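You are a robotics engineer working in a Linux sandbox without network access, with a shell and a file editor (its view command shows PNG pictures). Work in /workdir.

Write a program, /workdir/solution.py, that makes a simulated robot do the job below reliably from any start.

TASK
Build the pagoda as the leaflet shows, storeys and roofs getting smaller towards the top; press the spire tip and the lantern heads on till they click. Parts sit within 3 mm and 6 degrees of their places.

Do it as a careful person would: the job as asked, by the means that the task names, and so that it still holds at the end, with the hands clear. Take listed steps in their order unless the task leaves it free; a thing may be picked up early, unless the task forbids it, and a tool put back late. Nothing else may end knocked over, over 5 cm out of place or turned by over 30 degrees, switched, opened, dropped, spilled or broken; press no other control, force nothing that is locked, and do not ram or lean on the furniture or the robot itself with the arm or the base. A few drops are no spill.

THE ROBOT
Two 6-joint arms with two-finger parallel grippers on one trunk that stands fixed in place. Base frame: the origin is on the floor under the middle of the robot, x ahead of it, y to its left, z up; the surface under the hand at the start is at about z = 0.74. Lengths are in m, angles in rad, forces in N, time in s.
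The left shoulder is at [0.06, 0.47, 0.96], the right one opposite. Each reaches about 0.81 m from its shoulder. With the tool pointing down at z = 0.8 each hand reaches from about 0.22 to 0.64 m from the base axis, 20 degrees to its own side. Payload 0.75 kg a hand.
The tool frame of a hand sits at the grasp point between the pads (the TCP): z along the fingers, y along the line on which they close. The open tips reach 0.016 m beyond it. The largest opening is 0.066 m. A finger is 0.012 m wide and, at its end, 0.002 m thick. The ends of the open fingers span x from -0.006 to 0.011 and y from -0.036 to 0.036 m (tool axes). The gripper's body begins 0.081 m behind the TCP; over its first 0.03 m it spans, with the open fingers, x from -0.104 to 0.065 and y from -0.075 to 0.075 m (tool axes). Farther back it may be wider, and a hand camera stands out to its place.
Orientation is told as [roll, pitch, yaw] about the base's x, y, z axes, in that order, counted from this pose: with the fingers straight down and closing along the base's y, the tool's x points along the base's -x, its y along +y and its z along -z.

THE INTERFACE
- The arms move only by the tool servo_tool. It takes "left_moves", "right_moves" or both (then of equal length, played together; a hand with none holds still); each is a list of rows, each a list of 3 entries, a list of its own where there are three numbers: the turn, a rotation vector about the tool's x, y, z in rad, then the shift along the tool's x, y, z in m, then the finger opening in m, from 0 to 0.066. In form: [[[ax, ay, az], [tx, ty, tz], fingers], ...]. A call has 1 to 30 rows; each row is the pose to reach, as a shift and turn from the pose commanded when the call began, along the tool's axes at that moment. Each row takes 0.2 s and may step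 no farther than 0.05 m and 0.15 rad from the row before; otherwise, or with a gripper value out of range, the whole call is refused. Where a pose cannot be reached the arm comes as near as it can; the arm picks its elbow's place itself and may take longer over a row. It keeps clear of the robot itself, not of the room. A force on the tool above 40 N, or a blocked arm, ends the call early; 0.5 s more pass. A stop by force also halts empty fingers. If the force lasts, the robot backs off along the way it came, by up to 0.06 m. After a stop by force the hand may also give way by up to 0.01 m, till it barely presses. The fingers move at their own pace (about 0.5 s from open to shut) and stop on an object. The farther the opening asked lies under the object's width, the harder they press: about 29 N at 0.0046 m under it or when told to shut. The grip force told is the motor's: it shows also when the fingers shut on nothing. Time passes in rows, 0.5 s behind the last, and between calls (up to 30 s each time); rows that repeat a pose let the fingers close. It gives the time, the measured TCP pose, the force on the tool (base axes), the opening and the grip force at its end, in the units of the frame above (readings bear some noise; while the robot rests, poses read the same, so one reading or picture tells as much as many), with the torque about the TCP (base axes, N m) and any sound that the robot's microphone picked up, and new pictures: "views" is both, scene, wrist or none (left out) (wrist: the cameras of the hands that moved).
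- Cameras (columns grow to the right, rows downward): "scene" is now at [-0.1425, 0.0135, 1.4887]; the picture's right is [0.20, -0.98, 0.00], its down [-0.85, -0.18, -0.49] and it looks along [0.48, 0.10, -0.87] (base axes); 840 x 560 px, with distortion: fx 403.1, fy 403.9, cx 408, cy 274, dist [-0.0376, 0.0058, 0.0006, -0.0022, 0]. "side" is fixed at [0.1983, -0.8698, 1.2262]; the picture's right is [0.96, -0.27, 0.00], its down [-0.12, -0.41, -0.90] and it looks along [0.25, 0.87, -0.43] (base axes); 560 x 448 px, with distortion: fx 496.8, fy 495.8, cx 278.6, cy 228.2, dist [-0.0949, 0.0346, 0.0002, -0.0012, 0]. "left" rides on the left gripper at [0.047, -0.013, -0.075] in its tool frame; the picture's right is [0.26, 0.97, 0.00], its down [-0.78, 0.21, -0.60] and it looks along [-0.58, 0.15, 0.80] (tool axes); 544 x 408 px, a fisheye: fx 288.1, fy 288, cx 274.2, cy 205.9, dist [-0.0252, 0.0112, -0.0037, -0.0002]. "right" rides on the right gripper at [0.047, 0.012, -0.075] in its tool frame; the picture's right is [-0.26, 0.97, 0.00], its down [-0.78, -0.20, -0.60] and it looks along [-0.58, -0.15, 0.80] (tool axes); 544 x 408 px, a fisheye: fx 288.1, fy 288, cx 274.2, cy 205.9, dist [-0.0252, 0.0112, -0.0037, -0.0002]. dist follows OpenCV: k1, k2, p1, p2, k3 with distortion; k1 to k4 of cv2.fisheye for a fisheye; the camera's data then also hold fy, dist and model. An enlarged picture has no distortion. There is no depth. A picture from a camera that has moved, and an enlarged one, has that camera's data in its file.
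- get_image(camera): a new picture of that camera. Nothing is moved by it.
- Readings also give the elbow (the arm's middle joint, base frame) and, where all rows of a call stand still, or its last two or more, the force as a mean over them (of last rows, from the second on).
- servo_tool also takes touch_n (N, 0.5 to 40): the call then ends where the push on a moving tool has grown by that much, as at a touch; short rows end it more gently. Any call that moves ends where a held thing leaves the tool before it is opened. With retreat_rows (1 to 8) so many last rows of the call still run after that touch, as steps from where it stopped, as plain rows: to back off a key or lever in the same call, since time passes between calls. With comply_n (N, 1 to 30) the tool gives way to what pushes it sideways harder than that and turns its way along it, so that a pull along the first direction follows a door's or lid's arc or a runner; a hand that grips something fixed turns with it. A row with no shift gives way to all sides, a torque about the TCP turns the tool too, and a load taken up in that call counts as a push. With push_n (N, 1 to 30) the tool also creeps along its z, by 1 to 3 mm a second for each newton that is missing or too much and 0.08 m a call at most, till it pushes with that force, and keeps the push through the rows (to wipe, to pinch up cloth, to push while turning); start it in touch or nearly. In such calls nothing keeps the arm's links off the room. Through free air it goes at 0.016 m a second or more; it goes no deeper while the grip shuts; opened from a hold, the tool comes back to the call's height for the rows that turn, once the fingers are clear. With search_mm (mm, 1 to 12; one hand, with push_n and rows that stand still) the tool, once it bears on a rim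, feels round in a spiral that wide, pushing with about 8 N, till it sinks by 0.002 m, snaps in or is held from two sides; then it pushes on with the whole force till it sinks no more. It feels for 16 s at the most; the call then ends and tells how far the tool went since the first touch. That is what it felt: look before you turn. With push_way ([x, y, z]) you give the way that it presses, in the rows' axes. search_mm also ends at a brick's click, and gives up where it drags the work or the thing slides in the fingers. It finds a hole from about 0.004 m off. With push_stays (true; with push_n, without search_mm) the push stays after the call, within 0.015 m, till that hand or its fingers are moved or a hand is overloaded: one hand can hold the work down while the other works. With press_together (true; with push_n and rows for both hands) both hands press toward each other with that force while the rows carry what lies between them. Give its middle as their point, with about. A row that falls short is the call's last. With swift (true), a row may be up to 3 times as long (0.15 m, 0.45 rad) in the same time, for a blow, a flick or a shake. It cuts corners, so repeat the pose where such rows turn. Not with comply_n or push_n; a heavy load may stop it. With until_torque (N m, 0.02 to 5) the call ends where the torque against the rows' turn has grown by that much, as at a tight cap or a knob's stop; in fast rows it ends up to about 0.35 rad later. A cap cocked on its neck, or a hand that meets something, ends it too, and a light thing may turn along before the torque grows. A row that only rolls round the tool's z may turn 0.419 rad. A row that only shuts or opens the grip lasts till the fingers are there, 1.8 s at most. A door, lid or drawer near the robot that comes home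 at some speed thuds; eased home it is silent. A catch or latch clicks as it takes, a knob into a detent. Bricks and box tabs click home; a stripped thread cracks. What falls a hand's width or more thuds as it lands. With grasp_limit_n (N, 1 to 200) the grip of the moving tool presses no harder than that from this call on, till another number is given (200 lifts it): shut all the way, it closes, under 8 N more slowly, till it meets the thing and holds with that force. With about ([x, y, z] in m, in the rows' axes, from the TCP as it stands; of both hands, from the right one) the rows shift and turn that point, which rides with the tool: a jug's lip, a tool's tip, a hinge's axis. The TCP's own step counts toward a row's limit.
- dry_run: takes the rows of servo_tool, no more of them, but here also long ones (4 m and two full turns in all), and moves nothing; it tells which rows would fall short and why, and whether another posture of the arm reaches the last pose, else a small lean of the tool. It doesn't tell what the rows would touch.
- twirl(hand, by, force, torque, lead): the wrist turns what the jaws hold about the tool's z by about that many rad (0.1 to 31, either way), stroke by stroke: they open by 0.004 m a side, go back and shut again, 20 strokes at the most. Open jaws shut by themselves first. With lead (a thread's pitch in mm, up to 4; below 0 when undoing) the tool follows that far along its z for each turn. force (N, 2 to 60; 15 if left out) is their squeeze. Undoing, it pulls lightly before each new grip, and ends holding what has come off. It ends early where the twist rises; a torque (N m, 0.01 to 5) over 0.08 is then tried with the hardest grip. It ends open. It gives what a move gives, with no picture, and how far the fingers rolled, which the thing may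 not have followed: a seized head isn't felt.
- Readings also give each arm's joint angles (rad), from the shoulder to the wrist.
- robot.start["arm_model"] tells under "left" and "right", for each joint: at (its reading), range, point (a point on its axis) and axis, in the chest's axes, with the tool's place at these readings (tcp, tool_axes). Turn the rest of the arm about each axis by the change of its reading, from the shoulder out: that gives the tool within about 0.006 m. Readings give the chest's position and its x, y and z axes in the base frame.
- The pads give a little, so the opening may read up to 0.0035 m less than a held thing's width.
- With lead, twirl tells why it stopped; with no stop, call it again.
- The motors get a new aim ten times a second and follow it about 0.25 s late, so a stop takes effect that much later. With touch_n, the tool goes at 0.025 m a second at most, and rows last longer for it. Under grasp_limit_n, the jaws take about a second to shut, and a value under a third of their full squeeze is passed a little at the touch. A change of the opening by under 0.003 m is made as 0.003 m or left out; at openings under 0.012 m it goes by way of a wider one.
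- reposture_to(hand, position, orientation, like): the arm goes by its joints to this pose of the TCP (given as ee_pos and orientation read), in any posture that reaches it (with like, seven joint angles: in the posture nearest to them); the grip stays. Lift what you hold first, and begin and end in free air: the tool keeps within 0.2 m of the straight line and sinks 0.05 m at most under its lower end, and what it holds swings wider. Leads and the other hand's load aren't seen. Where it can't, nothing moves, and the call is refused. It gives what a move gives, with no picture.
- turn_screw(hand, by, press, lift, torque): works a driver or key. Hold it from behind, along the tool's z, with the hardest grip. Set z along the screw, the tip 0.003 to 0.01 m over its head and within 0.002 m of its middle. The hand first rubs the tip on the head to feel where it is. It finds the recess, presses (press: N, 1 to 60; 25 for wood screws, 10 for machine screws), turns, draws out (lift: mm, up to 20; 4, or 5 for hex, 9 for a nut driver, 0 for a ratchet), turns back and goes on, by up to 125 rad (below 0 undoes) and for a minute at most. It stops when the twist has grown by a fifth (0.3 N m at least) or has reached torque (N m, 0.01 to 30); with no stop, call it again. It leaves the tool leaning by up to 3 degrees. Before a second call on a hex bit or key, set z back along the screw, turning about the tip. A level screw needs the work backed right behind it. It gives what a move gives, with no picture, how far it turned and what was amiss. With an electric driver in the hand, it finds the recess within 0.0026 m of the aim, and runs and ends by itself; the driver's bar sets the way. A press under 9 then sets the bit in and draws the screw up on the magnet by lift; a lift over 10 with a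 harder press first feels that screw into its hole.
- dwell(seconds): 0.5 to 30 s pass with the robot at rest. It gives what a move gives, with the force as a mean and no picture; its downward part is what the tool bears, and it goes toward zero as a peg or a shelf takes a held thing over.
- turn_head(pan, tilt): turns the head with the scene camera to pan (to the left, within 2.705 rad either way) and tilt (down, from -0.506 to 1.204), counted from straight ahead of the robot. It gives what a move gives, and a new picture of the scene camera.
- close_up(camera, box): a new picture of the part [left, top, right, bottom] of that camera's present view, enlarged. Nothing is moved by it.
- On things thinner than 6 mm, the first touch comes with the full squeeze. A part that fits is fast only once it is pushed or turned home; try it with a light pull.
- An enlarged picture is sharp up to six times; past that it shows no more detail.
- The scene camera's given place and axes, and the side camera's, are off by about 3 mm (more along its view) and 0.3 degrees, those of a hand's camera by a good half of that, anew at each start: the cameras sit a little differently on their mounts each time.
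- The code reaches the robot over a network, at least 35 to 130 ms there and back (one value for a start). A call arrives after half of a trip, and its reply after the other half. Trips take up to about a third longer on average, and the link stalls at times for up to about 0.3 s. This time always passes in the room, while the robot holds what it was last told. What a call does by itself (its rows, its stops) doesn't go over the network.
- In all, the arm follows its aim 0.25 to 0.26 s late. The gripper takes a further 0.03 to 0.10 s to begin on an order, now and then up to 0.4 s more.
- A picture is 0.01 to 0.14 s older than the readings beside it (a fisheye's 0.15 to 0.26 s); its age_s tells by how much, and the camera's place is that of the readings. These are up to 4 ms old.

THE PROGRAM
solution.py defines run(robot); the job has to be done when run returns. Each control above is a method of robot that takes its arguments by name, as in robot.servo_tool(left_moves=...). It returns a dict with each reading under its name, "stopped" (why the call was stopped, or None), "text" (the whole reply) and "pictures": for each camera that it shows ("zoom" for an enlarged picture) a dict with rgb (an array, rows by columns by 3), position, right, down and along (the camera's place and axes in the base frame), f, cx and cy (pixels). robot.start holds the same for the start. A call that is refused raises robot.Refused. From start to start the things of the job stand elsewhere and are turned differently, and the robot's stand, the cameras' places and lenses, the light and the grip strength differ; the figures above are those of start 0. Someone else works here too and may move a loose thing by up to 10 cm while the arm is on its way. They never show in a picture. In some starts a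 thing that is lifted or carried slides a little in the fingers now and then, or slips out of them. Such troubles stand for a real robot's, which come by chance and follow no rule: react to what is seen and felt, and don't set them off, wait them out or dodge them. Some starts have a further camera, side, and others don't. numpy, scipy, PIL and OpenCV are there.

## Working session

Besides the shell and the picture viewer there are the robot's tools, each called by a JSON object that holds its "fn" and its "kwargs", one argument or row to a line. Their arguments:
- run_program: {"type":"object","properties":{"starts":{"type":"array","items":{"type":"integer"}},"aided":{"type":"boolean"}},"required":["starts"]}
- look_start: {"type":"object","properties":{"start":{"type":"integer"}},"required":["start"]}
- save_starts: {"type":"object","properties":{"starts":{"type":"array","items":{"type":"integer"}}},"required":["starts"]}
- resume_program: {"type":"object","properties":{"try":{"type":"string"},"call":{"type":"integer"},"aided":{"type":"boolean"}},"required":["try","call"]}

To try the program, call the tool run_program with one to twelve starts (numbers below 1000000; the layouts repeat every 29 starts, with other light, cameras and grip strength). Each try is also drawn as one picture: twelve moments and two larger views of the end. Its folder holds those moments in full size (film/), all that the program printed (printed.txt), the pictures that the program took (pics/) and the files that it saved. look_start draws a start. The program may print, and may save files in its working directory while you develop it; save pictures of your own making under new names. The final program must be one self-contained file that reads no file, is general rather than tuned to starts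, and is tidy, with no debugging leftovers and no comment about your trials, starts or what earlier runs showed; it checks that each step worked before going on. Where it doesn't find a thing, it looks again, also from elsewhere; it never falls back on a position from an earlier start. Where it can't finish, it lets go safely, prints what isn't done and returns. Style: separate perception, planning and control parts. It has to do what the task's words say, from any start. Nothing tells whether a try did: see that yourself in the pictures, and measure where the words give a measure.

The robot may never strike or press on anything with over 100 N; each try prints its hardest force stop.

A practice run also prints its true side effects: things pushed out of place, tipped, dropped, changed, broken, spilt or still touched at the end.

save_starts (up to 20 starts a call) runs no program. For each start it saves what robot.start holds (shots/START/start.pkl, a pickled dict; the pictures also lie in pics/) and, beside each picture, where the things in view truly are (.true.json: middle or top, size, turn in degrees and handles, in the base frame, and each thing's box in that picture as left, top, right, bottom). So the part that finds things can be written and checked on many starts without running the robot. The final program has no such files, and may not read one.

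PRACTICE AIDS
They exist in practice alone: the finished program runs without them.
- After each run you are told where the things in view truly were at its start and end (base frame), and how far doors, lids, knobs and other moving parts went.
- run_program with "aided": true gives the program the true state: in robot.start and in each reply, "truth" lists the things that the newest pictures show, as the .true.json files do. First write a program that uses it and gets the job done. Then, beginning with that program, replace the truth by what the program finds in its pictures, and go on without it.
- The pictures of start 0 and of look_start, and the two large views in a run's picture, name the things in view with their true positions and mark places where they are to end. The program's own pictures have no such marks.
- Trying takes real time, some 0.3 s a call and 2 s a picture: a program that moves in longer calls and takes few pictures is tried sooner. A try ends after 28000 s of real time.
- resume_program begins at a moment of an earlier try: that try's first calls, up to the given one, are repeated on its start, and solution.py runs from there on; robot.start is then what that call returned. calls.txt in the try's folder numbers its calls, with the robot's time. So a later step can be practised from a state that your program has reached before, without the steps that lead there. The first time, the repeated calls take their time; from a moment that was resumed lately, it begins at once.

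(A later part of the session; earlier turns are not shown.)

```bash
cd /workdir; cat src/s0_geometry.py src/s1_models.py
```

```text
"""Builds the model pagoda with two arms, guided by the head camera and the hand cameras.

The file has six parts: geometry, models of the kit and the robot, perception, planning, control, the job.
Lengths are in metres, except in the models, which are drawn in millimetres.
"""
import itertools
from dataclasses import dataclass, field

import cv2
import numpy as np
from scipy.spatial import ConvexHull
from scipy.spatial.transform import Rotation

# ======================================================================================================
# Geometry
# ======================================================================================================

MM = 1e-3
DEG = np.pi / 180
UP = np.array([0.0, 0.0, 1.0])
SIDES = ("left", "right")
SHOULDER = {"left": np.array([0.06, 0.47, 0.96]), "right": np.array([0.06, -0.47, 0.96])}
UPPER_ARM, FOREARM, HAND, CRANK = 0.30594, 0.3, 0.1997, 0.1974
JOINT_LOW = np.array([-3.05, -1.815, 0.035, -3.05, -1.83, -3.05])
JOINT_HIGH = np.array([3.05, 1.222, 3.107, 3.05, 2.2, 3.05])
TOOL_DOWN = np.diag([-1.0, 1.0, -1.0, 1.0])
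norm = np.linalg.norm


def shift(x=0.0, y=0.0, z=0.0):
    pose = np.eye(4)
    pose[:3, 3] = x, y, z
    return pose


def spin(axis, angle):
    """Rotation about axis 0, 1 or 2; an array of angles gives an array of poses."""
    pose = np.zeros(np.shape(angle) + (4, 4)) + np.eye(4)
    i, j = (axis + 1) % 3, (axis + 2) % 3
    pose[..., i, i] = pose[..., j, j] = np.cos(angle)
    pose[..., j, i], pose[..., i, j] = np.sin(angle), -np.sin(angle)
    return pose


def invert(pose):
    return np.linalg.inv(pose)


def apply(pose, points):
    return points @ np.swapaxes(pose[..., :3, :3], -1, -2) + pose[..., None, :3, 3]


def spot(pose, point):
    return pose[..., :3, :3] @ point + pose[..., :3, 3]


def twist(step):
    """The pose for a shift and a rotation vector."""
    pose = shift(*step[:3])
    pose[:3, :3] = cv2.Rodrigues(np.array(step[3:], float))[0]
    return pose


def untwist(pose):
    return np.r_[pose[:3, 3], Rotation.from_matrix(pose[:3, :3]).as_rotvec()]


def adjoint(pose):
    """Carries small steps from the axes of a pose to the axes it is given in."""
    carry = np.zeros((6, 6))
    carry[:3, :3] = carry[3:, 3:] = pose[:3, :3]
    carry[:3, 3:] = np.cross(pose[:3, 3], pose[:3, :3], axisb=0, axisc=0)
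    return carry


def spread(x, y, z, roll, pitch, yaw):
    """Covariance of a pose from standard deviations in millimetres and degrees."""
    return np.diag(np.r_[np.array([x, y, z]) * MM, np.array([roll, pitch, yaw]) * DEG] ** 2)


def links(side, q):
    """The frames behind the six joints, and the tool's."""
    waist = shift(*SHOULDER[side]) @ spin(2, q[..., 0])
    upper = waist @ spin(1, q[..., 1] + CRANK)
    elbow = upper @ shift(z=UPPER_ARM) @ spin(1, q[..., 2] - CRANK)
    roll = elbow @ spin(2, q[..., 3])
    pitch = roll @ shift(z=FOREARM) @ spin(1, q[..., 4])
    wrist = pitch @ spin(2, q[..., 5])
    return waist, upper, elbow, roll, pitch, wrist, wrist @ shift(z=HAND)


def forward(side, q):
    return links(side, q)[-1]


def inverse(side, tool):
    """Joint angles for tool poses, with elbow up and wrist bent forwards; the arm stretches if it must."""
    wrist = tool[..., :3, 3] - HAND * tool[..., :3, 2] - SHOULDER[side]
    cosine = ((wrist ** 2).sum(-1) - UPPER_ARM ** 2 - FOREARM ** 2) / (2 * UPPER_ARM * FOREARM)
    bend = np.arccos(np.clip(cosine, -1, 1))
    waist = np.arctan2(wrist[..., 1], wrist[..., 0])
    lean = (np.arctan2(norm(wrist[..., :2], axis=-1), wrist[..., 2])
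            - np.arctan2(FOREARM * np.sin(bend), UPPER_ARM + FOREARM * np.cos(bend)))
    rest = spin(1, -lean - bend) @ spin(2, -waist) @ tool
    return np.stack([waist, lean - CRANK, bend + CRANK, np.arctan2(rest[..., 1, 2], rest[..., 0, 2]),
                     np.arccos(np.clip(rest[..., 2, 2], -1, 1)),
                     np.arctan2(rest[..., 2, 1], -rest[..., 2, 0])], -1)


def arm_jacobian(side, q, point=None):
    """Motion of a point on the tool (the TCP if none is given) per joint, in the base's axes."""
    *frames, tool = links(side, q)
    axes = np.array([frame[:3, k] for frame, k in zip(frames, (2, 1, 1, 2, 1, 2))])
    levers = (tool[:3, 3] if point is None else point) - np.array([frame[:3, 3] for frame in frames])
    return np.hstack([np.cross(axes, levers), axes]).T


# ======================================================================================================
# Models of the kit and the robot (drawn in millimetres)
# ======================================================================================================

def rectangle(width, depth, z, y=0.0, x=0.0):
    return np.array([[x + a * width / 2, y + b * depth / 2, z] for a, b in ((-1, -1), (1, -1), (1, 1), (-1, 1))])


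class Shape:
    """A rigid thing: samples of its edges, cones that give outlines, and convex solids that fill it."""

    def __init__(self):
        self.points, self.tangents, self.corners = np.zeros((3, 0, 3))
        self.cones, self.solids = [], []

    def _add(self, points, tangents):
        self.points = np.vstack([self.points, points * MM])
        self.tangents = np.vstack([self.tangents, np.broadcast_to(tangents, points.shape)])

    def line(self, a, b, count=None):
        a, b = np.array(a, float), np.array(b, float)
        count = count or int(np.clip(1.3 * np.sqrt(norm(b - a)), 2, 24))
        share = 0.05 + 0.9 * (np.arange(count)[:, None] + 0.5) / count
        self._add(a + share * (b - a), (b - a) / norm(b - a))

    def loop(self, corners):
        for a, b in zip(corners, np.roll(corners, -1, 0)):
            self.line(a, b)

    def circle(self, radius, z, x=0.0, y=0.0):
        angle = np.linspace(0, 2 * np.pi, int(10 + 2 * radius), endpoint=False)
        cos, sin = np.cos(angle), np.sin(angle)
        self._add(np.c_[x + radius * cos, y + radius * sin, z + 0 * cos], np.c_[-sin, cos, 0 * cos])

    def solid(self, *corners):
        corners = np.vstack(corners) * MM
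        self.solids.append(np.unique(ConvexHull(corners).equations.round(7), axis=0))
        self.corners = np.vstack([self.corners, corners])
        return self

    def block(self, low, high):
        self.loop(low)
        self.loop(high)
        for a, b in zip(low, high):
            self.line(a, b)
        return self.solid(low, high)

    def lathe(self, *profile, rims=None):
        """A turned body from (radius, height) pairs; rims lists the pairs that are sharp edges."""
        angle = np.arange(16) * np.pi / 8
        for index, (radius, z) in enumerate(profile):
            if rims is None or index in rims:
                self.circle(radius, z)
        for low, high in zip(profile, profile[1:]):
            self.cones.append(np.r_[low, high] * MM)
            self.solid(*[np.c_[0.99 * r * np.cos(angle), 0.99 * r * np.sin(angle), z + 0 * angle]
                         for r, z in (low, high)])
        return self

    def peg(self, z, y=0.0):
        low, neck, top = (rectangle(w, w, z + h, y) for w, h in ((23.7, 0), (23.7, 7.5), (21.3, 10)))
        self.block(low, neck).loop(top)
        return self.solid(neck, top)

    @property
    def centre(self):
        return (self.corners.min(0) + self.corners.max(0)) / 2

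    @property
    def radius(self):
        return norm(self.corners - self.centre, axis=1).max()

    def outline(self, eye):
        """Edge samples and their directions, with the outlines of round faces as seen from the eye."""
        points, tangents = [self.points], [self.tangents]
        for r0, z0, r1, z1 in self.cones:
            cosine = (r0 + (r1 - r0) / (z1 - z0) * (eye[2] - z0)) / (norm(eye[:2]) + 1e-9)
            count = int(2 + (z1 - z0) / 0.004)
            share = (np.arange(count)[:, None] + 0.5) / count
            for sign in (-1, 1) if abs(cosine) < 1 else ():
                angle = np.arctan2(eye[1], eye[0]) + sign * np.arccos(cosine)
                a, b = (np.array([r * np.cos(angle), r * np.sin(angle), z]) for r, z in ((r0, z0), (r1, z1)))
                points.append(a + share * (b - a))
                tangents.append(np.tile((b - a) / norm(b - a), (count, 1)))
        return np.vstack(points), np.vstack(tangents)

    def hides(self, eye, points, grow=-0.1 * MM):
        """Which points lie behind this shape, seen from the eye."""
        hidden = np.zeros(len(points), bool)
        for planes in self.solids:
            near = planes[:, :3] @ eye + planes[:, 3] - grow
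            far = points @ planes[:, :3].T + planes[:, 3] - grow
            crossing = near / (near - far + 1e-12)
            enter = np.where(near > 0, np.where(far > 0, 2, crossing), 0).max(1)
            leave = np.where((near <= 0) & (far > 0), crossing, 1).min(1)
            hidden |= enter < leave
        return hidden

    def distance(self, points):
        """A lower bound on the distance of points from this shape; below zero inside it."""
        return np.min([(points @ planes[:, :3].T + planes[:, 3]).max(-1) for planes in self.solids], 0)


def base_shape():
    shape = Shape().block(rectangle(166, 176, 4), rectangle(166, 176, 14))
    shape.solid(rectangle(170, 180, 0), rectangle(170, 180, 4)).loop(rectangle(170, 180, 4))
    shape.block(rectangle(84, 84, 14, 25), rectangle(84, 84, 30, 25)).peg(30, 25)
    shape.loop(rectangle(32.8, 24.8, 14, -30.5))
    for x in (-62, 62):
        shape.circle(6.2, 14, x, -68)
    return shape


def stairs_shape():
    shape = Shape()
    shape.loop(rectangle(32, 24, 0))
    for sign in (-1, 1):
        top = np.array([[16, -12, 21], [16, 12, 31], [12, 12, 31], [12, -12, 21]]) * [sign, 1, 1]
        shape.solid(top, top * [1, 1, 0]).loop(top)
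        for corner in top[:2]:
            shape.line(corner, corner * [1, 1, 0])
    for step in range(4):
        y, z = 6 * step - 12, 14 + 4 * step
        shape.line([-12, y, z], [12, y, z])
        shape.line([-12, y + 6, z], [12, y + 6, z])
        shape.solid(*[rectangle(24, 12 - y, height, (12 + y) / 2) for height in (0, z)])
    return shape


def storey_shape(width):
    shape = Shape().block(rectangle(width, width, 0), rectangle(width, width, 24))
    for z in (0, 24):
        shape.loop(rectangle(24.7, 24.7, z))
    for quarter in spin(2, np.arange(4) * np.pi / 2):
        for a, b in ((0.19, 0.43), (-0.19, -0.43)):
            window = [[x * width, -width / 2, z] for x, z in ((a, 3.3), (b, 3.3), (b, 19.3), (a, 19.3))]
            for corner, following in zip(window, np.roll(window, -1, 0)):
                shape.line(spot(quarter, corner), spot(quarter, following), 3)
    return shape


def roof_shape(width, top):
    shape, along = Shape(), np.linspace(-1, 1, 11)
    eave = np.c_[along * width / 2, np.full(11, -width / 2), 12 + 4.2 * abs(along) ** 3]
    for edge in apply(spin(2, np.arange(4) * np.pi / 2), eave):
        for a, b in zip(edge, edge[1:]):
            shape.line(a, b, 2)
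    shape.solid(rectangle(width - 1, width - 1, 11.5), rectangle(23, 23, 21.5))
    shape.solid(rectangle(23.7, 23.7, 0), rectangle(23.7, 23.7, 11.5))
    if top:
        shape.lathe((11.9, 22), (11.9, 38)).circle(4.3, 38)
        return shape
    return shape.peg(22)


def with_circles(shape, *circles):
    for radius, z in circles:
        shape.circle(radius, z)
    return shape


def tray_shape(length, width):
    shape = Shape().solid(rectangle(length, width, 0), rectangle(length, width, 6))
    for inset, z in ((0, 0), (0, 11), (8, 11), (8, 6)):
        shape.loop(rectangle(length - inset, width - inset, z))
    for sign in (-1, 1):
        shape.solid(*[rectangle(length, 4, z, y=sign * (width / 2 - 2)) for z in (6, 11)])
        shape.solid(*[rectangle(4, width, z, x=sign * (length / 2 - 2)) for z in (6, 11)])
    return shape


def leaflet_shape():
    shape = Shape()
    face = np.array([[x, y, z] for x, z, side in ((-74, 3, 1), (74, 260, -1)) for y in (-210 * side, 210 * side)])
    shape.loop(face)
    return shape.solid(face, face * [1, 1, 0])


def finger_point(sign, opening, x, z, outward=0.0):
    return [x, sign * (opening / MM / 2 - 0.16 + 0.096 * (16 - z) + outward), z]


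def hand_shape(opening):
    """The gripper in the tool's axes. Only the fingers have edges: they calibrate the hand camera."""
    shape = Shape()
    for sign in (-1, 1):
        toe, heel, back, front, toe_out, heel_out, back_out, front_out, eye, eye_back, eye_front = (
            finger_point(sign, opening, *where) for where in (
                (9.1, 15.5), (-0.8, 15.5), (-24, -50), (20, -40), (9.1, 15.5, 1.6), (-0.8, 15.5, 1.6),
                (-24, -50, 22), (20, -40, 20.7), (2.55, -3.6), (-15.8, -55), (13.1, -42)))
        for a, b in ((toe, heel), (heel, back), (toe, front), (toe_out, front_out), (eye, eye_back),
                     (eye, eye_front)):
            shape.line(a, b)
        shape.solid(toe, heel, back, front, toe_out, heel_out, back_out, front_out)
        shape.solid(*[finger_point(sign, opening, x, z, outward) for outward in (0, 22) for x, z in (
            (20, -41), (29, -50), (30, -58), (22, -82), (-18, -82), (-26, -55))])
    shape.solid(rectangle(60, 150, -82), rectangle(70, 150, -115))
    shape.solid(rectangle(50, 46, -83, x=-80), rectangle(90, 46, -150, x=-60))
    return shape.solid(rectangle(60, 50, -115), rectangle(60, 50, -220))


def hand_probes(opening):
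    """Balls (x, y, z, radius) that cover the gripper, with a safety margin that grows away from the tips."""
    balls = []
    for sign, z in itertools.product((-1, 1), (15.5, 11, 6, 0, -8, -18, -30, -42, -55, -70)):
        rise = 15.5 - max(z, -50)
        for x in np.linspace(-0.8 - 0.355 * rise, 9.1 + 0.2 * rise + 7 * (z < -45), 3):
            balls += [finger_point(sign, opening, x, z, outward) + [0.05 * rise]
                      for outward in (0, min(1.6 + 0.35 * rise, 22))]
    balls += [[x, y, -98, 22] for x in (-17, 17) for y in (-60, -30, 0, 30, 60)]
    balls += [[53, y, -83, 19] for y in (-10, 10)] + [[-80, 0, -108, 36], [-55, 0, -128, 32]]
    balls += [[0, 0, z, 42] for z in (-135, -170, -205)]
    return np.array(balls) * MM


def grips(heights, depth, quarter=0):
    """Tool poses on a part: all leans about the closing line, camera to either side, at several heights."""
    return np.array([spin(2, quarter * np.pi / 2) @ shift(z=height * MM) @ spin(1, lean * DEG) @ TOOL_DOWN
                     @ shift(-3.6 * MM, 0, (depth - 15.5) * MM)
                     for height in heights for lean in range(-165, 181, 15)])


def resting(shape, *attitudes):
    """Poses in which the shape lies on the plane z = 0, with its centre over the origin."""
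    return [shift(*-spot(pose, shape.centre)[:2], -apply(pose, shape.corners)[:, 2].min()) @ pose
            for pose in attitudes]


@dataclass(eq=False)
class Kind:
    """A type of thing. Its first `usual` rests are those it is normally found in."""
    shape: Shape
    colours: tuple
    folds: int = 1
    width: float = 0.0
    grips: np.ndarray = None
    attitudes: tuple = (np.eye(4),)
    usual: int = 1
    rests: list = field(init=False)
    turns: np.ndarray = field(init=False)

    def __post_init__(self):
        self.rests = resting(self.shape, *self.attitudes)
        self.turns = spin(2, np.arange(self.folds) * 2 * np.pi / self.folds)


ROUND = 24
UPRIGHT, LYING, UPSIDE_DOWN = spin(1, np.array([0, 90, 180]) * DEG)
KINDS = {
    "base": Kind(base_shape(), ("grass", "stone")),
    "leaflet": Kind(leaflet_shape(), ("paper",)),
    "roof tray": Kind(tray_shape(340, 270), ("tray",), 2),
    "parts tray": Kind(tray_shape(320, 260), ("tray",), 2),
    "holder": Kind(with_circles(Shape().lathe((11.5, 0), (11.5, 10)), (6.7, 10)), ("tray",), ROUND),
    "spire holder": Kind(with_circles(Shape().lathe((10, 0), (10, 14)), (4.9, 14)), ("tray",), ROUND),
    "stairs": Kind(stairs_shape(), ("stone",), 1, 0.032,
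                   np.vstack([grips((19, 21), 3.5, 1), grips((19, 21), 3.5, 3)])),
    "post": Kind(Shape().lathe((5.6, 0), (5.6, 28)).lathe((3.3, 28), (3.3, 34.7), (2.35, 36.4), rims=(0, 2)),
                 ("stone",), ROUND, 0.0112, np.vstack([grips((22,), 5), grips((21,), 2.5)]), (UPRIGHT, LYING)),
    "head": Kind(with_circles(Shape().lathe((10.1, 0), (10.1, 11.9), rims=(0,)), (10.35, 5), (10.35, 9.1))
                 .lathe((12, 11.9), (2.85, 18.8), (1.87, 22.7)), ("stone", "gold"), ROUND, 0.024,
                 grips((8, 10, 12), 5), (UPRIGHT, spin(1, 81 * DEG), spin(1, 133 * DEG))),
    "spire": Kind(Shape().lathe((2.8, 0), (3.95, 1.8), (3.95, 60.2), (2.8, 62), rims=(0, 3)), ("gold",), ROUND,
                  0.0079, np.vstack([grips((28, 50), 6), grips((36,), 2.5)]), (UPRIGHT, LYING)),
    "ring": Kind(with_circles(Shape().lathe((11.3, 0), (11.3, 12)), (4.33, 0), (4.33, 12), (11.3, 5), (11.3, 7)),
                 ("gold",), ROUND, 0.0226, grips((6.3, 8, 9.5), 3.5), (UPRIGHT, LYING)),
    "tip": Kind(with_circles(Shape().lathe((9, 0), (9, 15), (4, 20), (0.6, 27), rims=(0, 1)), (4.1, 0)),
                ("gold",), ROUND, 0.018, grips((8.5,), 4), (LYING, UPRIGHT), 2),
}
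for level in range(5):
    KINDS[f"storey {level + 1}"] = Kind(storey_shape(56 - 5 * level), ("red",), 4, (56 - 5 * level) * MM,
                                        grips((13,), 6), (UPRIGHT, LYING, UPSIDE_DOWN))
    KINDS[f"roof {level + 1}"] = Kind(roof_shape(112 - 10 * level, level == 4), ("slate",), 4, 0.0237,
                                      grips((31.5,), 6) if level == 4 else grips((27.5, 29, 30.5), 3.5))
```

```bash
cd /workdir; cat src/s2_perception.py
```

```text
# ======================================================================================================
# Perception
# ======================================================================================================

TABLE = 0.74
# Hues as (log red/green, log green/blue) against the base's stone platform, with their tolerances.
HUES = {"stone": (0, -0.01, 0.07, 0.06), "grass": (-0.11, 0.29, 0.07, 0.09), "tray": (0.04, 0.10, 0.06, 0.05),
        "slate": (-0.04, -0.10, 0.08, 0.09), "red": (0.95, 0.36, 0.3, 0.25), "gold": (0.18, 0.8, 0.17, 0.3),
        "paper": (0, -0.05, 0.08, 0.08)}


def given_pose(picture):
    u, _, v = np.linalg.svd(np.stack([picture["right"], picture["down"], picture["along"]], 1))
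    pose = shift(*picture["position"])
    pose[:3, :3] = u @ v
    return pose


def mosaic(tiles):
    """Joins enlarged pictures of one camera into one picture."""
    f = np.mean([tile["f"] for tile in tiles])
    starts = np.array([[-tile["cx"], -tile["cy"]] for tile in tiles]) * [[f / tile["f"]] for tile in tiles]
    ends = starts + [np.array(tile["rgb"].shape[1::-1]) * f / tile["f"] for tile in tiles]
    origin, size = starts.min(0), tuple(int(n) for n in ends.max(0) - starts.min(0))
    total, weight = np.zeros(size[::-1] + (3,), np.float32), np.zeros(size[::-1], np.float32)
    for tile, start in zip(tiles, starts):
        warp = np.c_[np.eye(2) * f / tile["f"], start - origin]
        fade = np.outer(*[np.minimum(np.arange(n), np.arange(n)[::-1]) for n in tile["rgb"].shape[:2]])
        total += cv2.warpAffine((tile["rgb"] * fade[..., None]).astype(np.float32), warp, size)
        weight += cv2.warpAffine(fade.astype(np.float32), warp, size)
    return dict(tiles[0], rgb=total / (weight[..., None] + 1e-3), f=f, fy=f, cx=-origin[0], cy=-origin[1])


def lookup(image, pixels):
    pixels = pixels.astype(np.float32)
    return cv2.remap(image, pixels[..., 0], pixels[..., 1], cv2.INTER_LINEAR, borderMode=cv2.BORDER_REPLICATE)


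class View:
    """A picture with its lens. All poses that meet a view are given in its camera's axes."""

    def __init__(self, camera, picture):
        self.camera, self.rgb = camera, picture["rgb"].astype(np.float32)
        self.focal = np.array([picture["f"], picture.get("fy", picture["f"])])
        self.middle = np.array([picture["cx"], picture["cy"]])
        self.dist, self.fisheye = picture.get("dist"), picture.get("model") == "fisheye"
        self.size = np.array(self.rgb.shape[1::-1])
        self.image = cv2.GaussianBlur(np.sqrt(self.rgb + 10), (0, 0), 0.7)
        self._grain = {}

    def pixels(self, points):
        flat, depth, k = points[..., :2], np.maximum(points[..., 2:], 1e-4), self.dist
        if self.fisheye:
            off = norm(flat, axis=-1, keepdims=True) + 1e-12
            angle = np.arctan2(off, depth)
            flat = flat / off * angle * np.polyval([k[3], k[2], k[1], k[0], 1], angle ** 2)
        else:
            flat = flat / depth
            if k is not None:
                r2, skew = (flat ** 2).sum(-1, keepdims=True), np.array([k[3], k[2]])
                flat = flat * (np.polyval([k[4], k[1], k[0], 1], r2) + 2 * (flat @ skew)[..., None]) + r2 * skew
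        return self.middle + self.focal * flat

    def shows(self, points, border=5):
        pixels = self.pixels(points)
        return ((pixels > border) & (pixels < self.size - border)).all(-1) & (
            points[..., 2] > 0.55 * norm(points, axis=-1))

    def grain(self, blur):
        """Edge direction as a doubled angle, scaled by how distinct the edge is, and blurred."""
        level = int(np.clip(round(np.log2(blur + 1e-9)), 0, 4))
        if not self._grain:
            gx, gy = cv2.Sobel(self.image, -1, 1, 0) / 8, cv2.Sobel(self.image, -1, 0, 1) / 8
            xx, yy, xy = ((a * b) @ np.ones(3, np.float32) for a, b in ((gx, gx), (gy, gy), (gx, gy)))
            self._grain[0] = np.dstack([xx - yy, 2 * xy]) / (xx + yy + 0.15 ** 2)[..., None]
        if level not in self._grain:
            self._grain[level] = cv2.GaussianBlur(self._grain[0], (0, 0), 0.7 * 2 ** level)
        return self._grain[level]

    def hues(self):
        return -np.diff(np.log(cv2.GaussianBlur(self.rgb, (0, 0), 1.0) + 4), axis=2)


class Outline:
    """The visible edge samples of a shape at a pose: their pixels, normals, and motion per step of the pose."""

    def __init__(self, view, shape, pose, screens):
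        eye = invert(pose)[:3, 3]
        points, tangents = shape.outline(eye)
        keep = ~shape.hides(eye, points)
        self.total = keep.sum()
        keep &= view.shows(apply(pose, points))
        for other, other_pose, grow in screens:
            there = invert(other_pose) @ pose
            keep[keep] = ~other.hides(spot(there, eye), apply(there, points[keep]), grow)
        seen = apply(pose, points)
        keep &= norm(np.cross(seen, tangents @ pose[:3, :3].T), axis=1) > 0.15 * norm(seen, axis=1)
        self.points, seen = points[keep], seen[keep]
        self.pixels = view.pixels(seen)
        slide = np.stack([view.pixels(seen + pose[:3, k] * 1e-5) - self.pixels for k in range(3)], -1) / 1e-5
        self.motion = np.concatenate([slide, np.cross(self.points[:, None], slide)], -1)
        along = np.einsum("nij,nj->ni", slide, tangents[keep])
        self.normals = along[:, ::-1] * [-1, 1] / norm(along, axis=1, keepdims=True)
        self.scale = view.focal[0] / norm(seen, axis=1)

    def __len__(self):
        return len(self.points)

    def support(self, view, pixels, blur):
        """How well edges of the picture run through these places of the samples, from -1 to 1."""
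        x, y = self.normals.T
        return (lookup(view.grain(blur), pixels) * np.c_[x * x - y * y, 2 * x * y].astype(np.float32)).sum(-1)

    def nearby_edges(self, view, reach):
        """Offsets along the normals and strengths of the four strongest edges near each sample."""
        steps = np.arange(-reach - 1.5, reach + 1.6, 0.5)
        across = self.pixels[:, None] + steps[:, None] * self.normals[:, None]
        sideways = self.normals[:, None, ::-1] * [-1, 1]
        profile = sum(lookup(view.image, across + k * sideways) for k in (-2, -1, 0, 1, 2)) / 5
        slope = norm(profile[:, 4:] - profile[:, :-4], axis=2) / 2
        before, here, after = slope[:, :-2], slope[:, 1:-1], slope[:, 2:]
        strength = np.where((here > before) & (here >= after), here, 0)
        offset = steps[3:-3] + 0.25 * (before - after) / np.minimum(before - 2 * here + after, -1e-6)
        best = np.argsort(-strength, 1)[:, :4]
        return np.take_along_axis(offset, best, 1), np.take_along_axis(strength, best, 1)


@dataclass
class Match:
    pose: np.ndarray
    information: np.ndarray
    support: float
    visible: float
    count: int
    surprise: float


def guesses(view, shape, pose, cov, screens, keep, count=1500):
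    """The most promising poses near a pose, each with its support and its accuracy in pixels."""
    outline = Outline(view, shape, pose, screens)
    if len(outline) < 10:
        return []
    draws = np.random.default_rng(0).standard_normal((count, 6)) * np.linspace(0, 1, count)[:, None] ** 0.15
    steps = 1.3 * draws @ np.linalg.cholesky(cov + 1e-14 * np.eye(6)).T
    moved = (steps @ outline.motion.reshape(-1, 6).T).reshape(count, -1, 2)
    across = (moved * outline.normals).sum(-1)
    blur = max(1.0, 0.13 * across.std())
    scores = outline.support(view, outline.pixels + moved, blur).mean(1) - 0.002 * (draws ** 2).sum(1)
    found = []
    while len(found) < keep and scores.max() > -1:
        best = scores.argmax()
        found.append((scores[best], pose @ twist(steps[best]), blur))
        scores[((across - across[best]) ** 2).mean(1) < (2 * blur) ** 2] = -1
    return found


def refine(view, shape, pose, prior, cov, screens, blur):
    """Pulls the shape's edges onto those of the picture, from coarse to fine."""
    stiffness = np.linalg.inv(cov + 1e-14 * np.eye(6))
    for width in (2 * blur + 1, 1.2 * blur + 0.5, 0.6 * blur + 0.5, 0.2 * blur + 0.7, 0.7):
        outline = Outline(view, shape, pose, screens)
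        if len(outline) < 10:
            return None
        width = np.maximum(width, 0.1 * MM * outline.scale)
        offset, strength = outline.nearby_edges(view, np.ceil(2.5 * width.max()))
        slope = np.einsum("ni,nij->nj", outline.normals, outline.motion)
        error, step = untwist(invert(prior) @ pose), np.zeros(6)
        for _ in range(4):
            miss = offset - (slope @ step)[:, None]
            belief = strength ** 2 / (strength ** 2 + 0.06) * np.exp(-(miss / width[:, None]) ** 2 / 2)
            weight = belief / (belief.sum(1, keepdims=True) + 0.15) / (2 * width[:, None]) ** 2
            information = slope.T @ (slope * weight.sum(1, keepdims=True))
            step += np.linalg.solve(information + stiffness,
                                    slope.T @ (weight * miss).sum(1) - stiffness @ (error + step))
        pose = pose @ twist(step)
    support = outline.support(view, (outline.pixels + outline.motion @ step)[None], 1).mean()
    return Match(pose, information, support, len(outline) / outline.total, len(outline),
                 (error + step) @ stiffness @ (error + step))


def best_match(view, shape, prior, cov, screens, tries=4):
    matches = [refine(view, shape, pose, prior, cov, screens, blur)
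               for _, pose, blur in guesses(view, shape, prior, cov, screens, tries)]
    return max(filter(None, matches), key=lambda match: match.support - 0.004 * match.surprise, default=None)


class Belief:
    """A Kalman filter over a tree of poses: arms, cameras and things, each given relative to its parent.

    The six states of an arm are the errors of its joint readings; all other nodes have a small step as state.
    """

    def __init__(self):
        self.parent, self.local, self.slot = {}, {}, {}
        self.readings, self.offsets = {}, {}
        self.cov = np.zeros((0, 0))

    def put(self, name, parent, local, cov):
        """Sets a node anew, independent of all others."""
        if name not in self.slot:
            self.slot[name] = slice(len(self.cov), len(self.cov) + 6)
            self.cov = np.pad(self.cov, (0, 6))
        self.parent[name], self.local[name], slot = parent, local, self.slot[name]
        self.cov[slot], self.cov[:, slot] = 0, 0
        self.cov[slot, slot] = cov

    def read_joints(self, side, q):
        self.readings[side] = q
        self.local[f"{side} arm"] = forward(side, q + self.offsets.setdefault(side, np.zeros(6)))

    def pose(self, name):
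        return np.eye(4) if name is None else self.pose(self.parent[name]) @ self.local[name]

    def _jacobian(self, name):
        if name is None:
            return np.zeros((6, len(self.cov)))
        jacobian = adjoint(invert(self.local[name])) @ self._jacobian(self.parent[name])
        jacobian[:, self.slot[name]] = np.eye(6)
        if name.endswith(" arm"):
            side = name.split()[0]
            jacobian[:, self.slot[name]] = np.kron(np.eye(2), self.local[name][:3, :3].T) @ arm_jacobian(
                side, self.readings[side] + self.offsets[side])
        return jacobian

    def relative(self, origin, name):
        """The pose of one node in the axes of another, and how it depends on the states."""
        pose = invert(self.pose(origin)) @ self.pose(name)
        return pose, self._jacobian(name) - adjoint(invert(pose)) @ self._jacobian(origin)

    def uncertainty(self, origin, name):
        jacobian = self.relative(origin, name)[1]
        return jacobian @ self.cov @ jacobian.T

    def loosen(self, name, cov):
        self.cov[self.slot[name], self.slot[name]] += cov

    def fade(self, name, share, cov):
        """Lets a node return towards the identity, and its covariance towards cov."""
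        self.local[name] = twist(share * untwist(self.local[name]))
        self.cov[self.slot[name]] *= share
        self.cov[:, self.slot[name]] *= share
        self.loosen(name, (1 - share ** 2) * cov)

    def attach(self, name, parent):
        """Hands a node over to another parent without moving it."""
        self.local[name], jacobian = self.relative(parent, name)
        self.parent[name] = parent
        self.cov[self.slot[name]] = jacobian @ self.cov
        self.cov[:, self.slot[name]] = self.cov @ jacobian.T

    def absorb(self, jacobian, prior_cov, step, information):
        """Takes in a look at one relative pose, which moved it by step and added that information."""
        gain = self.cov @ jacobian.T @ np.linalg.inv(prior_cov)
        learnt = prior_cov - np.linalg.inv(np.linalg.inv(prior_cov) + information)
        self.cov -= gain @ learnt @ gain.T
        self.cov = (self.cov + self.cov.T) / 2
        change = gain @ step
        for name, slot in self.slot.items():
            if name.endswith(" arm"):
                side = name.split()[0]
                self.offsets[side] += change[slot]
                self.read_joints(side, self.readings[side])
            else:
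                self.local[name] = self.local[name] @ twist(change[slot])

    def constrain(self, origin, name, pose, cov):
        """Takes in that a node is at this pose relative to another, within cov."""
        now, jacobian = self.relative(origin, name)
        prior_cov = jacobian @ self.cov @ jacobian.T + 1e-12 * np.eye(6)
        step = prior_cov @ np.linalg.solve(prior_cov + cov, untwist(invert(now) @ pose))
        self.absorb(jacobian, prior_cov, step, np.linalg.inv(cov))


def likeness(hues, colours):
    """For each pixel, how much it looks like one of these materials."""
    return np.max([np.exp(-(((hues - HUES[name][:2]) / HUES[name][2:]) ** 2).sum(-1) / 2) for name in colours], 0)
```

```bash
cd /workdir; cat src/s3_world.py dev/common.py dev/t1.py
```

```text
FIXTURES = ("leaflet", "roof tray", "parts tray", "holder 1", "holder 2", "spire holder")
# Things are searched for in this order, each group among what the groups before it leave unexplained.
SEARCH_ORDER = (("base",), ("leaflet",), ("roof tray", "parts tray"), tuple(f"roof {n}" for n in range(1, 6)),
                tuple(f"storey {n}" for n in range(1, 6)), ("spire", "ring 1", "ring 2", "ring 3", "tip"),
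                ("stairs", "head 1", "head 2", "post 1", "post 2", "holder 1", "holder 2", "spire holder"))
WORK_AREA = np.array([[0.16, -0.65], [0.86, 0.95]])
JOINT_ERROR = np.diag((np.array([0.7, 0.7, 0.9, 1.5, 2.0, 4.5]) * DEG) ** 2)
TOOL_ERROR = spread(1.2, 1.2, 1.2, 0.3, 0.3, 0.3)
FOREARM_SHAPE = Shape().solid(rectangle(90, 90, -30), rectangle(90, 90, 330))


def kind_of(name):
    return KINDS.get(name) or KINDS[name.rsplit(" ", 1)[0]]


class World:
    """What is known of the arms, the cameras and the things on the table, and how pictures change it."""

    def __init__(self, cameras):
        self.belief = Belief()
        self.things = set()
        self.opening, self.hands, self.last_seen_from = {}, {}, {}
        self.belief.put("scene", None, np.eye(4), spread(3, 3, 4, 0.3, 0.3, 0.3))
        for side, (tool, camera) in cameras.items():
            self.belief.put(f"{side} arm", None, tool, JOINT_ERROR)
            self.belief.put(f"{side} hand", f"{side} arm", np.eye(4), TOOL_ERROR)
            self.belief.put(side, f"{side} hand", invert(tool) @ camera, spread(1.2, 1.2, 2, 0.15, 0.15, 0.15))
            self.last_seen_from[side] = tool
        self.pose = self.belief.pose

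    def read_arm(self, side, q, opening):
        self.belief.read_joints(side, q)
        if abs(opening - self.opening.get(side, -1)) > 0.2 * MM:
            self.opening[side], self.hands[side] = opening, hand_shape(opening)

    def joints(self, side):
        return inverse(side, self.pose(f"{side} hand"))

    def age_arms(self):
        """What is known of a hand's error holds only near the posture it was learnt in."""
        for side in SIDES:
            tool = forward(side, self.belief.readings[side])
            way = untwist(invert(self.last_seen_from[side]) @ tool)
            distance = norm(way[:3]) + 0.1 * norm(way[3:])
            if distance > 0.3 * MM:
                self.belief.fade(f"{side} hand", np.exp(-(distance / 0.25) ** 2 / 2 - 0.003), TOOL_ERROR)
                self.last_seen_from[side] = tool

    def held(self, side):
        return next((name for name in self.things if self.belief.parent[name] == f"{side} hand"), None)

    def loose(self):
        return [name for name in sorted(self.things) if self.belief.parent[name] is None]

    def floor(self, places):
        """Height of the table, a tray or the base at places (x, y)."""
        points = np.c_[places, np.zeros(len(places))]
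        height = np.full(len(places), TABLE)
        for name, half, y, z in (("roof tray", (170, 135), 0, 6), ("parts tray", (160, 130), 0, 6),
                                 ("base", (83, 88), 0, 14), ("base", (42, 42), 25, 30)):
            if name in self.things:
                local = apply(invert(self.pose(name)), points + TABLE * UP)[:, :2] / MM - [0, y]
                height[(abs(local) < half).all(1)] = TABLE + z * MM
        return height

    def screens(self, view, point, radius, skip=()):
        """The shapes that may hide a ball given in the camera's axes, with their poses and margins."""
        to_camera = invert(self.pose(view.camera))
        found = [(kind_of(name).shape, to_camera @ self.pose(name), -0.8 * MM)
                 for name in sorted(self.things) if name not in skip]
        for side in SIDES:
            own = side == view.camera
            found.append((self.hands[side], to_camera @ self.pose(f"{side} hand"), (0.5 if own else 2.5) * MM))
            found += [] if own else [(FOREARM_SHAPE, to_camera @ frame, 0.0)
                                     for frame in links(side, self.joints(side))[1:3]]
        near = []
        for shape, pose, grow in found:
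            centre = spot(pose, shape.centre)
            along = np.clip(centre @ point / (point @ point), 0, 1)
            if norm(centre - along * point) < shape.radius + radius:
                near.append((shape, pose, grow))
        return near

    def calibrate(self, view):
        """Finds where a hand's camera sits, from the open fingers in its picture."""
        side = view.camera
        pose, jacobian = self.belief.relative(side, f"{side} hand")
        cov = jacobian @ self.belief.cov @ jacobian.T + spread(0.15, 0.15, 0.15, 0.03, 0.03, 0.03)
        match = best_match(view, self.hands[side], pose, cov, [])
        if match and match.support > 0.25:
            self.belief.absorb(jacobian, cov, untwist(invert(pose) @ match.pose), match.information)

    def match(self, view, name, doubt=0.0):
        """Looks for a thing near where it is believed to be; doubt widens the search."""
        shape = kind_of(name).shape
        pose, jacobian = self.belief.relative(view.camera, name)
        cov = jacobian @ self.belief.cov @ jacobian.T + spread(0.12, 0.12, 0.12, 0.1, 0.1, 0.1) + doubt
        screens = self.screens(view, spot(pose, shape.centre), shape.radius, [name])
        return best_match(view, shape, pose, cov, screens), pose, jacobian, cov

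    def observe(self, view, name, least=0.33):
        """Updates the belief from one thing in a picture. Returns the match, or None if it isn't convincing."""
        self.age_arms()
        match, pose, jacobian, cov = self.match(view, name)
        if match is None or match.support < least or match.surprise > 40:
            return None
        self.belief.absorb(jacobian, cov, untwist(invert(pose) @ match.pose), match.information)
        return match

    def set_down(self, name, footing, rest, slack=0.3):
        """Enters a thing that rests on the floor at footing, known only roughly along the floor."""
        carry, tipping = adjoint(invert(rest)), name.startswith("roof ") and name != "roof tray"
        cov = spread(8, 8, slack + 1.5 * tipping, *[0.2 + 2.5 * tipping] * 2, 5)
        self.belief.put(name, None, footing @ rest, carry @ cov @ carry.T)
        self.things.add(name)

    def white_balance(self, view, hues):
        """The hue of the base's platform in this picture; at first, a guess from the table top."""
        if "base" in self.things:
            ring = [[r * np.cos(a), 0.025 + r * np.sin(a), 0.03] for r in (0.03, 0.038) for a in np.arange(40)]
            points = apply(self.belief.relative(view.camera, "base")[0], np.array(ring))
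            return np.median(lookup(hues, view.pixels(points)[None])[0], 0)
        return np.percentile(hues.reshape(-1, 2), 45, axis=0) - 0.12

    def seeds(self, view, kind, like, count):
        """Places on the floor where the picture has a patch of the kind's colour that nothing known explains."""
        radius = kind.shape.radius
        step = np.clip(radius / 5, 0.003, 0.02)
        places = np.stack(np.meshgrid(*[np.arange(a, b, step) for a, b in WORK_AREA.T]), -1)
        points = np.c_[places.reshape(-1, 2), self.floor(places.reshape(-1, 2)) + kind.rests[0][2, 3]]
        points[:, 2] += spot(kind.rests[0], kind.shape.centre)[2] - kind.rests[0][2, 3]
        seen = apply(invert(self.pose(view.camera)), points)
        shown = view.shows(seen)
        if not shown.any():
            return []
        width = 0.3 * radius * view.focal[0] / np.median(norm(seen[shown], axis=1))
        shrink = max(1.0, width / 4)
        small = cv2.resize(like, None, fx=1 / shrink, fy=1 / shrink, interpolation=cv2.INTER_AREA)
        patches = cv2.GaussianBlur(small, (0, 0), width / shrink)
        score = lookup(patches, view.pixels(seen).reshape(places.shape) / shrink).ravel() * shown
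        order = np.flatnonzero(score > 0.12)
        found = []
        while len(order) and len(found) < count:
            found.append(points[order[score[order].argmax()], :2])
            order = order[norm(points[order, :2] - found[-1], axis=1) > 0.75 * radius]
        return found

    def candidates(self, view, kind, like, rests, count):
        """Fits of a kind at its seeds, as (score, footing, rest)."""
        shape, to_camera, found = kind.shape, invert(self.pose(view.camera)), []
        core = shape.centre + 0.7 * (shape.outline(np.array([1.0, 0, 0]))[0] - shape.centre)
        for place in self.seeds(view, kind, like, count):
            footing = shift(*place, self.floor(place[None])[0] if shape.radius < 0.1 else TABLE)
            screens = self.screens(view, spot(to_camera @ footing, shape.centre), 1.5 * shape.radius)
            tries = []
            for rest in rests:
                folds = kind.folds if abs(rest[2, 2]) > 0.99 else 1
                carry, size = adjoint(invert(rest)), shape.radius / MM
                cov = carry @ spread(0.22 * size, 0.22 * size, 0.5, 0.3, 0.3, 6) @ carry.T
                for yaw in spin(2, np.arange(ROUND // folds) * 2 * np.pi / ROUND):
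                    tries += [(score, pose, blur, rest, cov) for score, pose, blur in
                              guesses(view, shape, to_camera @ footing @ yaw @ rest, cov, screens, 2, 900)]
            for _, pose, blur, rest, cov in sorted(tries, key=lambda entry: -entry[0])[:5]:
                match = refine(view, shape, pose, pose, cov, screens, blur)
                if match and match.visible > 0.4:
                    colour = lookup(like, view.pixels(apply(match.pose, core))[None]).mean()
                    score = match.support * min(1.0, 0.3 + 2 * colour) * min(1.0, 0.4 + match.visible)
                    found.append((score, invert(to_camera) @ match.pose @ invert(rest), rest))
        return found

    def cover(self, view, names):
        """The pixels that these things fill."""
        mask = np.zeros(view.size[::-1], np.uint8)
        for name in names:
            points = apply(self.belief.relative(view.camera, name)[0], kind_of(name).shape.corners)
            if view.shows(points, -view.size.max()).all():
                cv2.fillConvexPoly(mask, cv2.convexHull(view.pixels(points).astype(np.int32)), 1)
        return mask

    def overlaps(self, kind, pose):
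        """Whether a thing at this pose would stand inside another."""
        core = apply(pose, kind.shape.centre + 0.7 * (kind.shape.corners - kind.shape.centre))
        core = np.vstack([core, core.mean(0)])
        for name in self.things:
            other = kind_of(name)
            if {other, kind} == {KINDS["spire"], KINDS["spire holder"]}:
                continue
            if name.endswith("tray") and kind.shape.radius > 0.1:
                if norm((self.pose(name) - pose)[:2, 3]) < 0.2:
                    return True
            elif other.shape.distance(apply(invert(self.pose(name)), core)).min() < -1.5 * MM:
                return True
        return False

    def detect(self, view, wanted, anyhow=False):
        """Searches a picture for the wanted things, in their usual rests or in any."""
        hues = view.hues()
        for group in SEARCH_ORDER:
            missing = [name for name in group if name in wanted and name not in self.things]
            if not missing:
                continue
            balanced = hues - self.white_balance(view, hues).astype(np.float32)
            free = 1 - self.cover(view, [name for name in self.things if not name.endswith("tray")
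                                         and (name != "base" or not anyhow) and name != "spire"])
            found = []
            for kind in dict.fromkeys(map(kind_of, missing)):
                like = likeness(balanced, kind.colours).astype(np.float32) * free
                rests = kind.rests if anyhow else kind.rests[:kind.usual]
                count = 3 if kind.shape.radius > 0.1 else 12
                found += [(*entry, kind) for entry in self.candidates(view, kind, like, rests, count)]
            for score, footing, rest, kind in sorted(found, key=lambda entry: -entry[0]):
                name = next((name for name in missing if kind_of(name) is kind and name not in self.things), None)
                if name and score > 0.25 and not self.overlaps(kind, footing @ rest):
                    height = self.floor(footing[None, :2, 3])[0] if kind.shape.radius < 0.1 else TABLE
                    yaw = np.arctan2(footing[1, 0], footing[0, 0])
                    self.set_down(name, shift(*footing[:2, 3], height) @ spin(2, yaw), rest)
                    self.observe(view, name, 0.2)
                    self.scores[name] = score


import pickle,sys,time,glob,os
for f in sorted(glob.glob('/workdir/src/s[0-9]_*.py')): exec(compile(open(f).read(),f,'exec'))
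np.set_printoptions(precision=3,suppress=True,linewidth=180)
def readpose(r,h):
    M=shift(*r[h+'_ee_pos']); M[:3,:3]=Rotation.from_euler('xyz',r[h+'_orientation']).as_matrix(); return M@TOOL_DOWN
def parked_world(s):
    st=pickle.load(open(f'/workdir/shots/{s%29}/start.pkl','rb'))
    w=World({h:(readpose(st,h),given_pose(st['pictures'][h])) for h in SIDES}); w.scores={}
    for h,sg in (('left',1),('right',-1)):
        w.read_arm(h,inverse(h,shift(.1,.78*sg,1.1)@spin(2,1.45*sg)@TOOL_DOWN),.066)
    return w
def overlay(w,view,names=None,scale=1,label=True,gamma=1):
    im=cv2.resize((255*(view.rgb.clip(0,255)/255)**gamma).astype(np.uint8),None,fx=scale,fy=scale,interpolation=cv2.INTER_CUBIC)
    for n in (names or sorted(w.things)):
        sh=kind_of(n).shape; M=w.belief.relative(view.camera,n)[0]
        o=Outline(view,sh,M,w.screens(view,spot(M,sh.centre),sh.radius,[n]))
        for p in (o.pixels+.5)*scale-.5: cv2.circle(im,tuple(int(x*16) for x in p),14,(0,255,255),-1,cv2.LINE_AA,4)
        if label and len(o): cv2.putText(im,n,tuple(int(x*scale) for x in o.pixels.min(0)),0,.5,(255,255,255),1,cv2.LINE_AA)
    return im
from common import *
ALL=sum(SEARCH_ORDER,())
for s in map(int,sys.argv[1:]):
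    d=pickle.load(open(f'../runs/010_start{s}/survey.pkl','rb')); w=parked_world(s); t0=time.time()
    w.belief.local['scene']=given_pose(d['scene'])
    v=View('scene',mosaic(d['tiles'])); 
    w.detect(v,['base']); w.detect(View('scene',d['scene']),['leaflet']); w.detect(v,ALL)
    print(s,round(time.time()-t0,1),'missing',[n for n in ALL if n not in w.things],{k:round(float(x),2) for k,x in w.scores.items()})
    cv2.imwrite(f'../pics/d{s}.png',overlay(w,v)[:900,200:2200,::-1])
    pickle.dump((w.belief.__dict__,w.things),open(f'w{s}.pkl','wb'))
```

```bash
cd /workdir/dev; python t1.py 28; cat lib0.py e6.py; python -c "
import cv2; im=cv2.imread('../pics/d28.png'); print(im.shape)"
```

```text
28 18.4 missing ['roof 5', 'head 1', 'head 2', 'post 1', 'post 2', 'holder 1', 'holder 2', 'spire holder'] {'base': 0.9, 'leaflet': 0.98, 'parts tray': 0.88, 'roof tray': 0.66, 'roof 2': 0.41, 'roof 1': 0.39, 'roof 3': 0.31, 'roof 4': 0.3, 'storey 2': 0.94, 'storey 3': 0.92, 'storey 1': 0.88, 'storey 5': 0.39, 'storey 4': 0.26, 'ring 1': 0.88, 'ring 2': 0.88, 'ring 3': 0.87, 'tip': 0.75, 'spire': 0.34, 'stairs': 0.29}
import numpy as np, cv2, pickle, time
from scipy.spatial.transform import Rotation as Rot
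R0=np.diag([-1.,1.,-1.])
SH={'left':np.array([.06,.47,.96]),'right':np.array([.06,-.47,.96])}
UP,FORE,HAND,OFF=0.30594,0.3,0.1997,0.1974
def rv(v): return Rot.from_rotvec(v).as_matrix()
def rx(a): return rv([a,0,0])
def ry(a): return rv([0,a,0])
def rz(a): return rv([0,0,a])
def log(R): return Rot.from_matrix(R).as_rotvec()
def T(R=np.eye(3),p=(0,0,0)):
    M=np.eye(4);M[:3,:3]=R;M[:3,3]=p;return M
inv=np.linalg.inv
def read(r,h): return T(Rot.from_euler('xyz',r[h+'_orientation']).as_matrix()@R0,r[h+'_ee_pos'])
def fk(h,q):
    A=rz(q[0]); e=SH[h]+A@ry(q[1]+OFF)@[0,0,UP]
    B=A@ry(q[1]+q[2]); w=e+B@[0,0,FORE]
    R=B@rz(q[3])@ry(q[4])@rz(q[5])
    return T(R,w+R[:,2]*HAND)
def ik(h,M):
    w=M[:3,3]-M[:3,2]*HAND-SH[h]
    q0=np.arctan2(w[1],w[0]); d=np.linalg.norm(w)
    c=(d*d-UP*UP-FORE*FORE)/(2*UP*FORE)
    if abs(c)>1: return None
    bend=np.arccos(c)
    a=np.arctan2(np.hypot(w[0],w[1]),w[2])-np.arctan2(FORE*np.sin(bend),UP+FORE*np.cos(bend))
    q1=a-OFF;q2=bend+OFF
    W=(rz(q0)@ry(q1+q2)).T@M[:3,:3]
    q3,q4,q5=Rot.from_matrix(W).as_euler('ZYZ')
    return np.array([q0,q1,q2,q3,q4,q5])
def down(p,yaw=0,tilt=0): return T(rz(yaw)@ry(-tilt)@R0,p)
def interp(A,B,s): return T(A[:3,:3]@rv(s*log(A[:3,:3].T@B[:3,:3])),A[:3,3]+s*(B[:3,3]-A[:3,3]))
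class Bot:
    def __init__(s,robot):
        s.robot=robot;s.r=robot.start
        s.cmd={h:read(s.r,h) for h in SH}; s.grip={h:0.066 for h in SH}; s.log=[]
    def pose(s,h): return read(s.r,h)
    def play(s,paths,grip=None,views='none',**kw):
        n=max(len(p) for p in paths.values())
        for h in paths:
            if grip is not None: s.grip[h]=grip
        for i in range(0,n,30):
            a={}
            for h,p in paths.items():
                p=(p+[p[-1]]*n)[i:min(n,i+30)]
                C=inv(s.cmd[h])
                a[h+'_moves']=[[log((C@M)[:3,:3]).tolist(),(C@M)[:3,3].tolist(),s.grip[h]] for M in p]
                s.cmd[h]=p[-1]
            s.r=s.robot.servo_tool(views=views if i+30>=n else 'none',**a,**kw)
            if s.r['stopped']: print('stopped',s.r['stopped']);break
        return s.r
    def line(s,h,B,step=0.03,ang=0.1,A=None):
        A=s.cmd[h] if A is None else A
        n=int(max(1,np.ceil(np.linalg.norm(B[:3,3]-A[:3,3])/step),np.ceil(np.linalg.norm(log(A[:3,:3].T@B[:3,:3]))/ang)))
        return [interp(A,B,(i+1)/n) for i in range(n)]
    def jpath(s,h,B):
        qa,qb=ik(h,s.cmd[h]),ik(h,B)
        for n in range(1,200):
            P=[fk(h,qa+(qb-qa)*i/n) for i in range(n+1)]
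            if all(np.linalg.norm(a[:3,3]-b[:3,3])<.04 and np.linalg.norm(log(a[:3,:3].T@b[:3,:3]))<.13 for a,b in zip(P,P[1:])): return P[1:]
    def zoom(s,cam,box):
        return s.robot.close_up(camera=cam,box=[int(round(b)) for b in box])['pictures']['zoom']
def proj(p,X):
    d=np.atleast_2d(X)-p['position']
    x,y,z=d@p['right'],d@p['down'],d@p['along']
    if p.get('model')=='fisheye':
        r=np.hypot(x,y)+1e-12;t=np.arctan2(r,z);k=p['dist'];t2=t*t
        g=t*(1+t2*(k[0]+t2*(k[1]+t2*(k[2]+t2*k[3]))))/r
        a,b=x*g,y*g
    else:
        a,b=x/z,y/z
        if 'dist' in p:
            k=p['dist'];r2=a*a+b*b;g=1+r2*(k[0]+r2*(k[1]+r2*k[4]))
            a,b=a*g+2*k[2]*a*b+k[3]*(r2+2*a*a),b*g+k[2]*(r2+2*b*b)+2*k[3]*a*b
    return np.stack([p['cx']+p['f']*a,p['cy']+p.get('fy',p['f'])*b],-1)
PARK={'left':down([.10,.78,1.10],1.45),'right':down([.10,-.78,1.10],-1.45)}
def run(robot):
    b=Bot(robot)
    truth=robot.start['truth']
    b.play({h:b.jpath(h,PARK[h]) for h in SH})
    rgb=robot.start['pictures']['scene']
    t=[t for t in truth if t['name']=='pagoda base']
    c=np.array(t[0]['centre']) if t else np.array([.45,.15,.75])
    r=robot.turn_head(pan=float(np.arctan2(c[1],c[0]+.2)),tilt=0.9)
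    sc=r['pictures']['scene']; u=proj(sc,[.44,c[1],.75])[0]
    tiles=[b.zoom('scene',[u[0]+i*204-108,u[1]+j*132-138,u[0]+i*204+108,u[1]+j*132+6]) for j in (0,1) for i in (-1,0,1)]
    pickle.dump(dict(scene=sc,tiles=tiles,truth=r['truth'],start=robot.start['truth']),open('survey.pkl','wb'))
    if abs(c[1]-.079)+abs(c[0]-.421)<.002:
        rec=[]
        p=np.array([.28,.10,1.08])
        for yaw,g in ((0,.066),(0,.02),(np.pi/2,.066),(-np.pi/2,.066),(-2.6,0.0)):
            d=p-sc['position']; d/=np.linalg.norm(d)
            y=np.cross([0,0,1],d); y/=np.linalg.norm(y)
            R=np.stack([-d,y,np.cross(-d,y)],1)
            if R[2,2]>0: R=R@np.diag([1,-1,-1])
            R=down(p,0,0)[:3,:3]@rz(yaw)
            M=T(R,p)
            P=b.jpath('left',M)
            r=b.play({'left':P+[P[-1]]*3},grip=g,views='both')
            u=proj(sc,p+[0,0,.07])[0]
            rec.append((r,b.zoom('scene',[u[0]-165,u[1]-110,u[0]+165,u[1]+110]),b.zoom('left',[150,150,400,400])))
        # right camera looks at the left hand from the side
        p=np.array([.33,.06,.95])
        for yaw,g in ((0,.066),(np.pi/2,.066),(np.pi/2,.02)):
            P=b.jpath('left',down(p,yaw-1.0)); b.play({'left':P},grip=g)
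            Q=b.jpath('right',down([.27,-.20,1.03],1.2,.85)); r=b.play({'right':Q+[Q[-1]]*3},grip=.066,views='wrist')
            u=proj(r['pictures']['right'],p+[0,0,.07])[0]
            rec.append((r,b.zoom('right',[u[0]-110,u[1]-110,u[0]+110,u[1]+110]),None))
        pickle.dump(rec,open('rec.pkl','wb'))
(900, 2000, 3)
```

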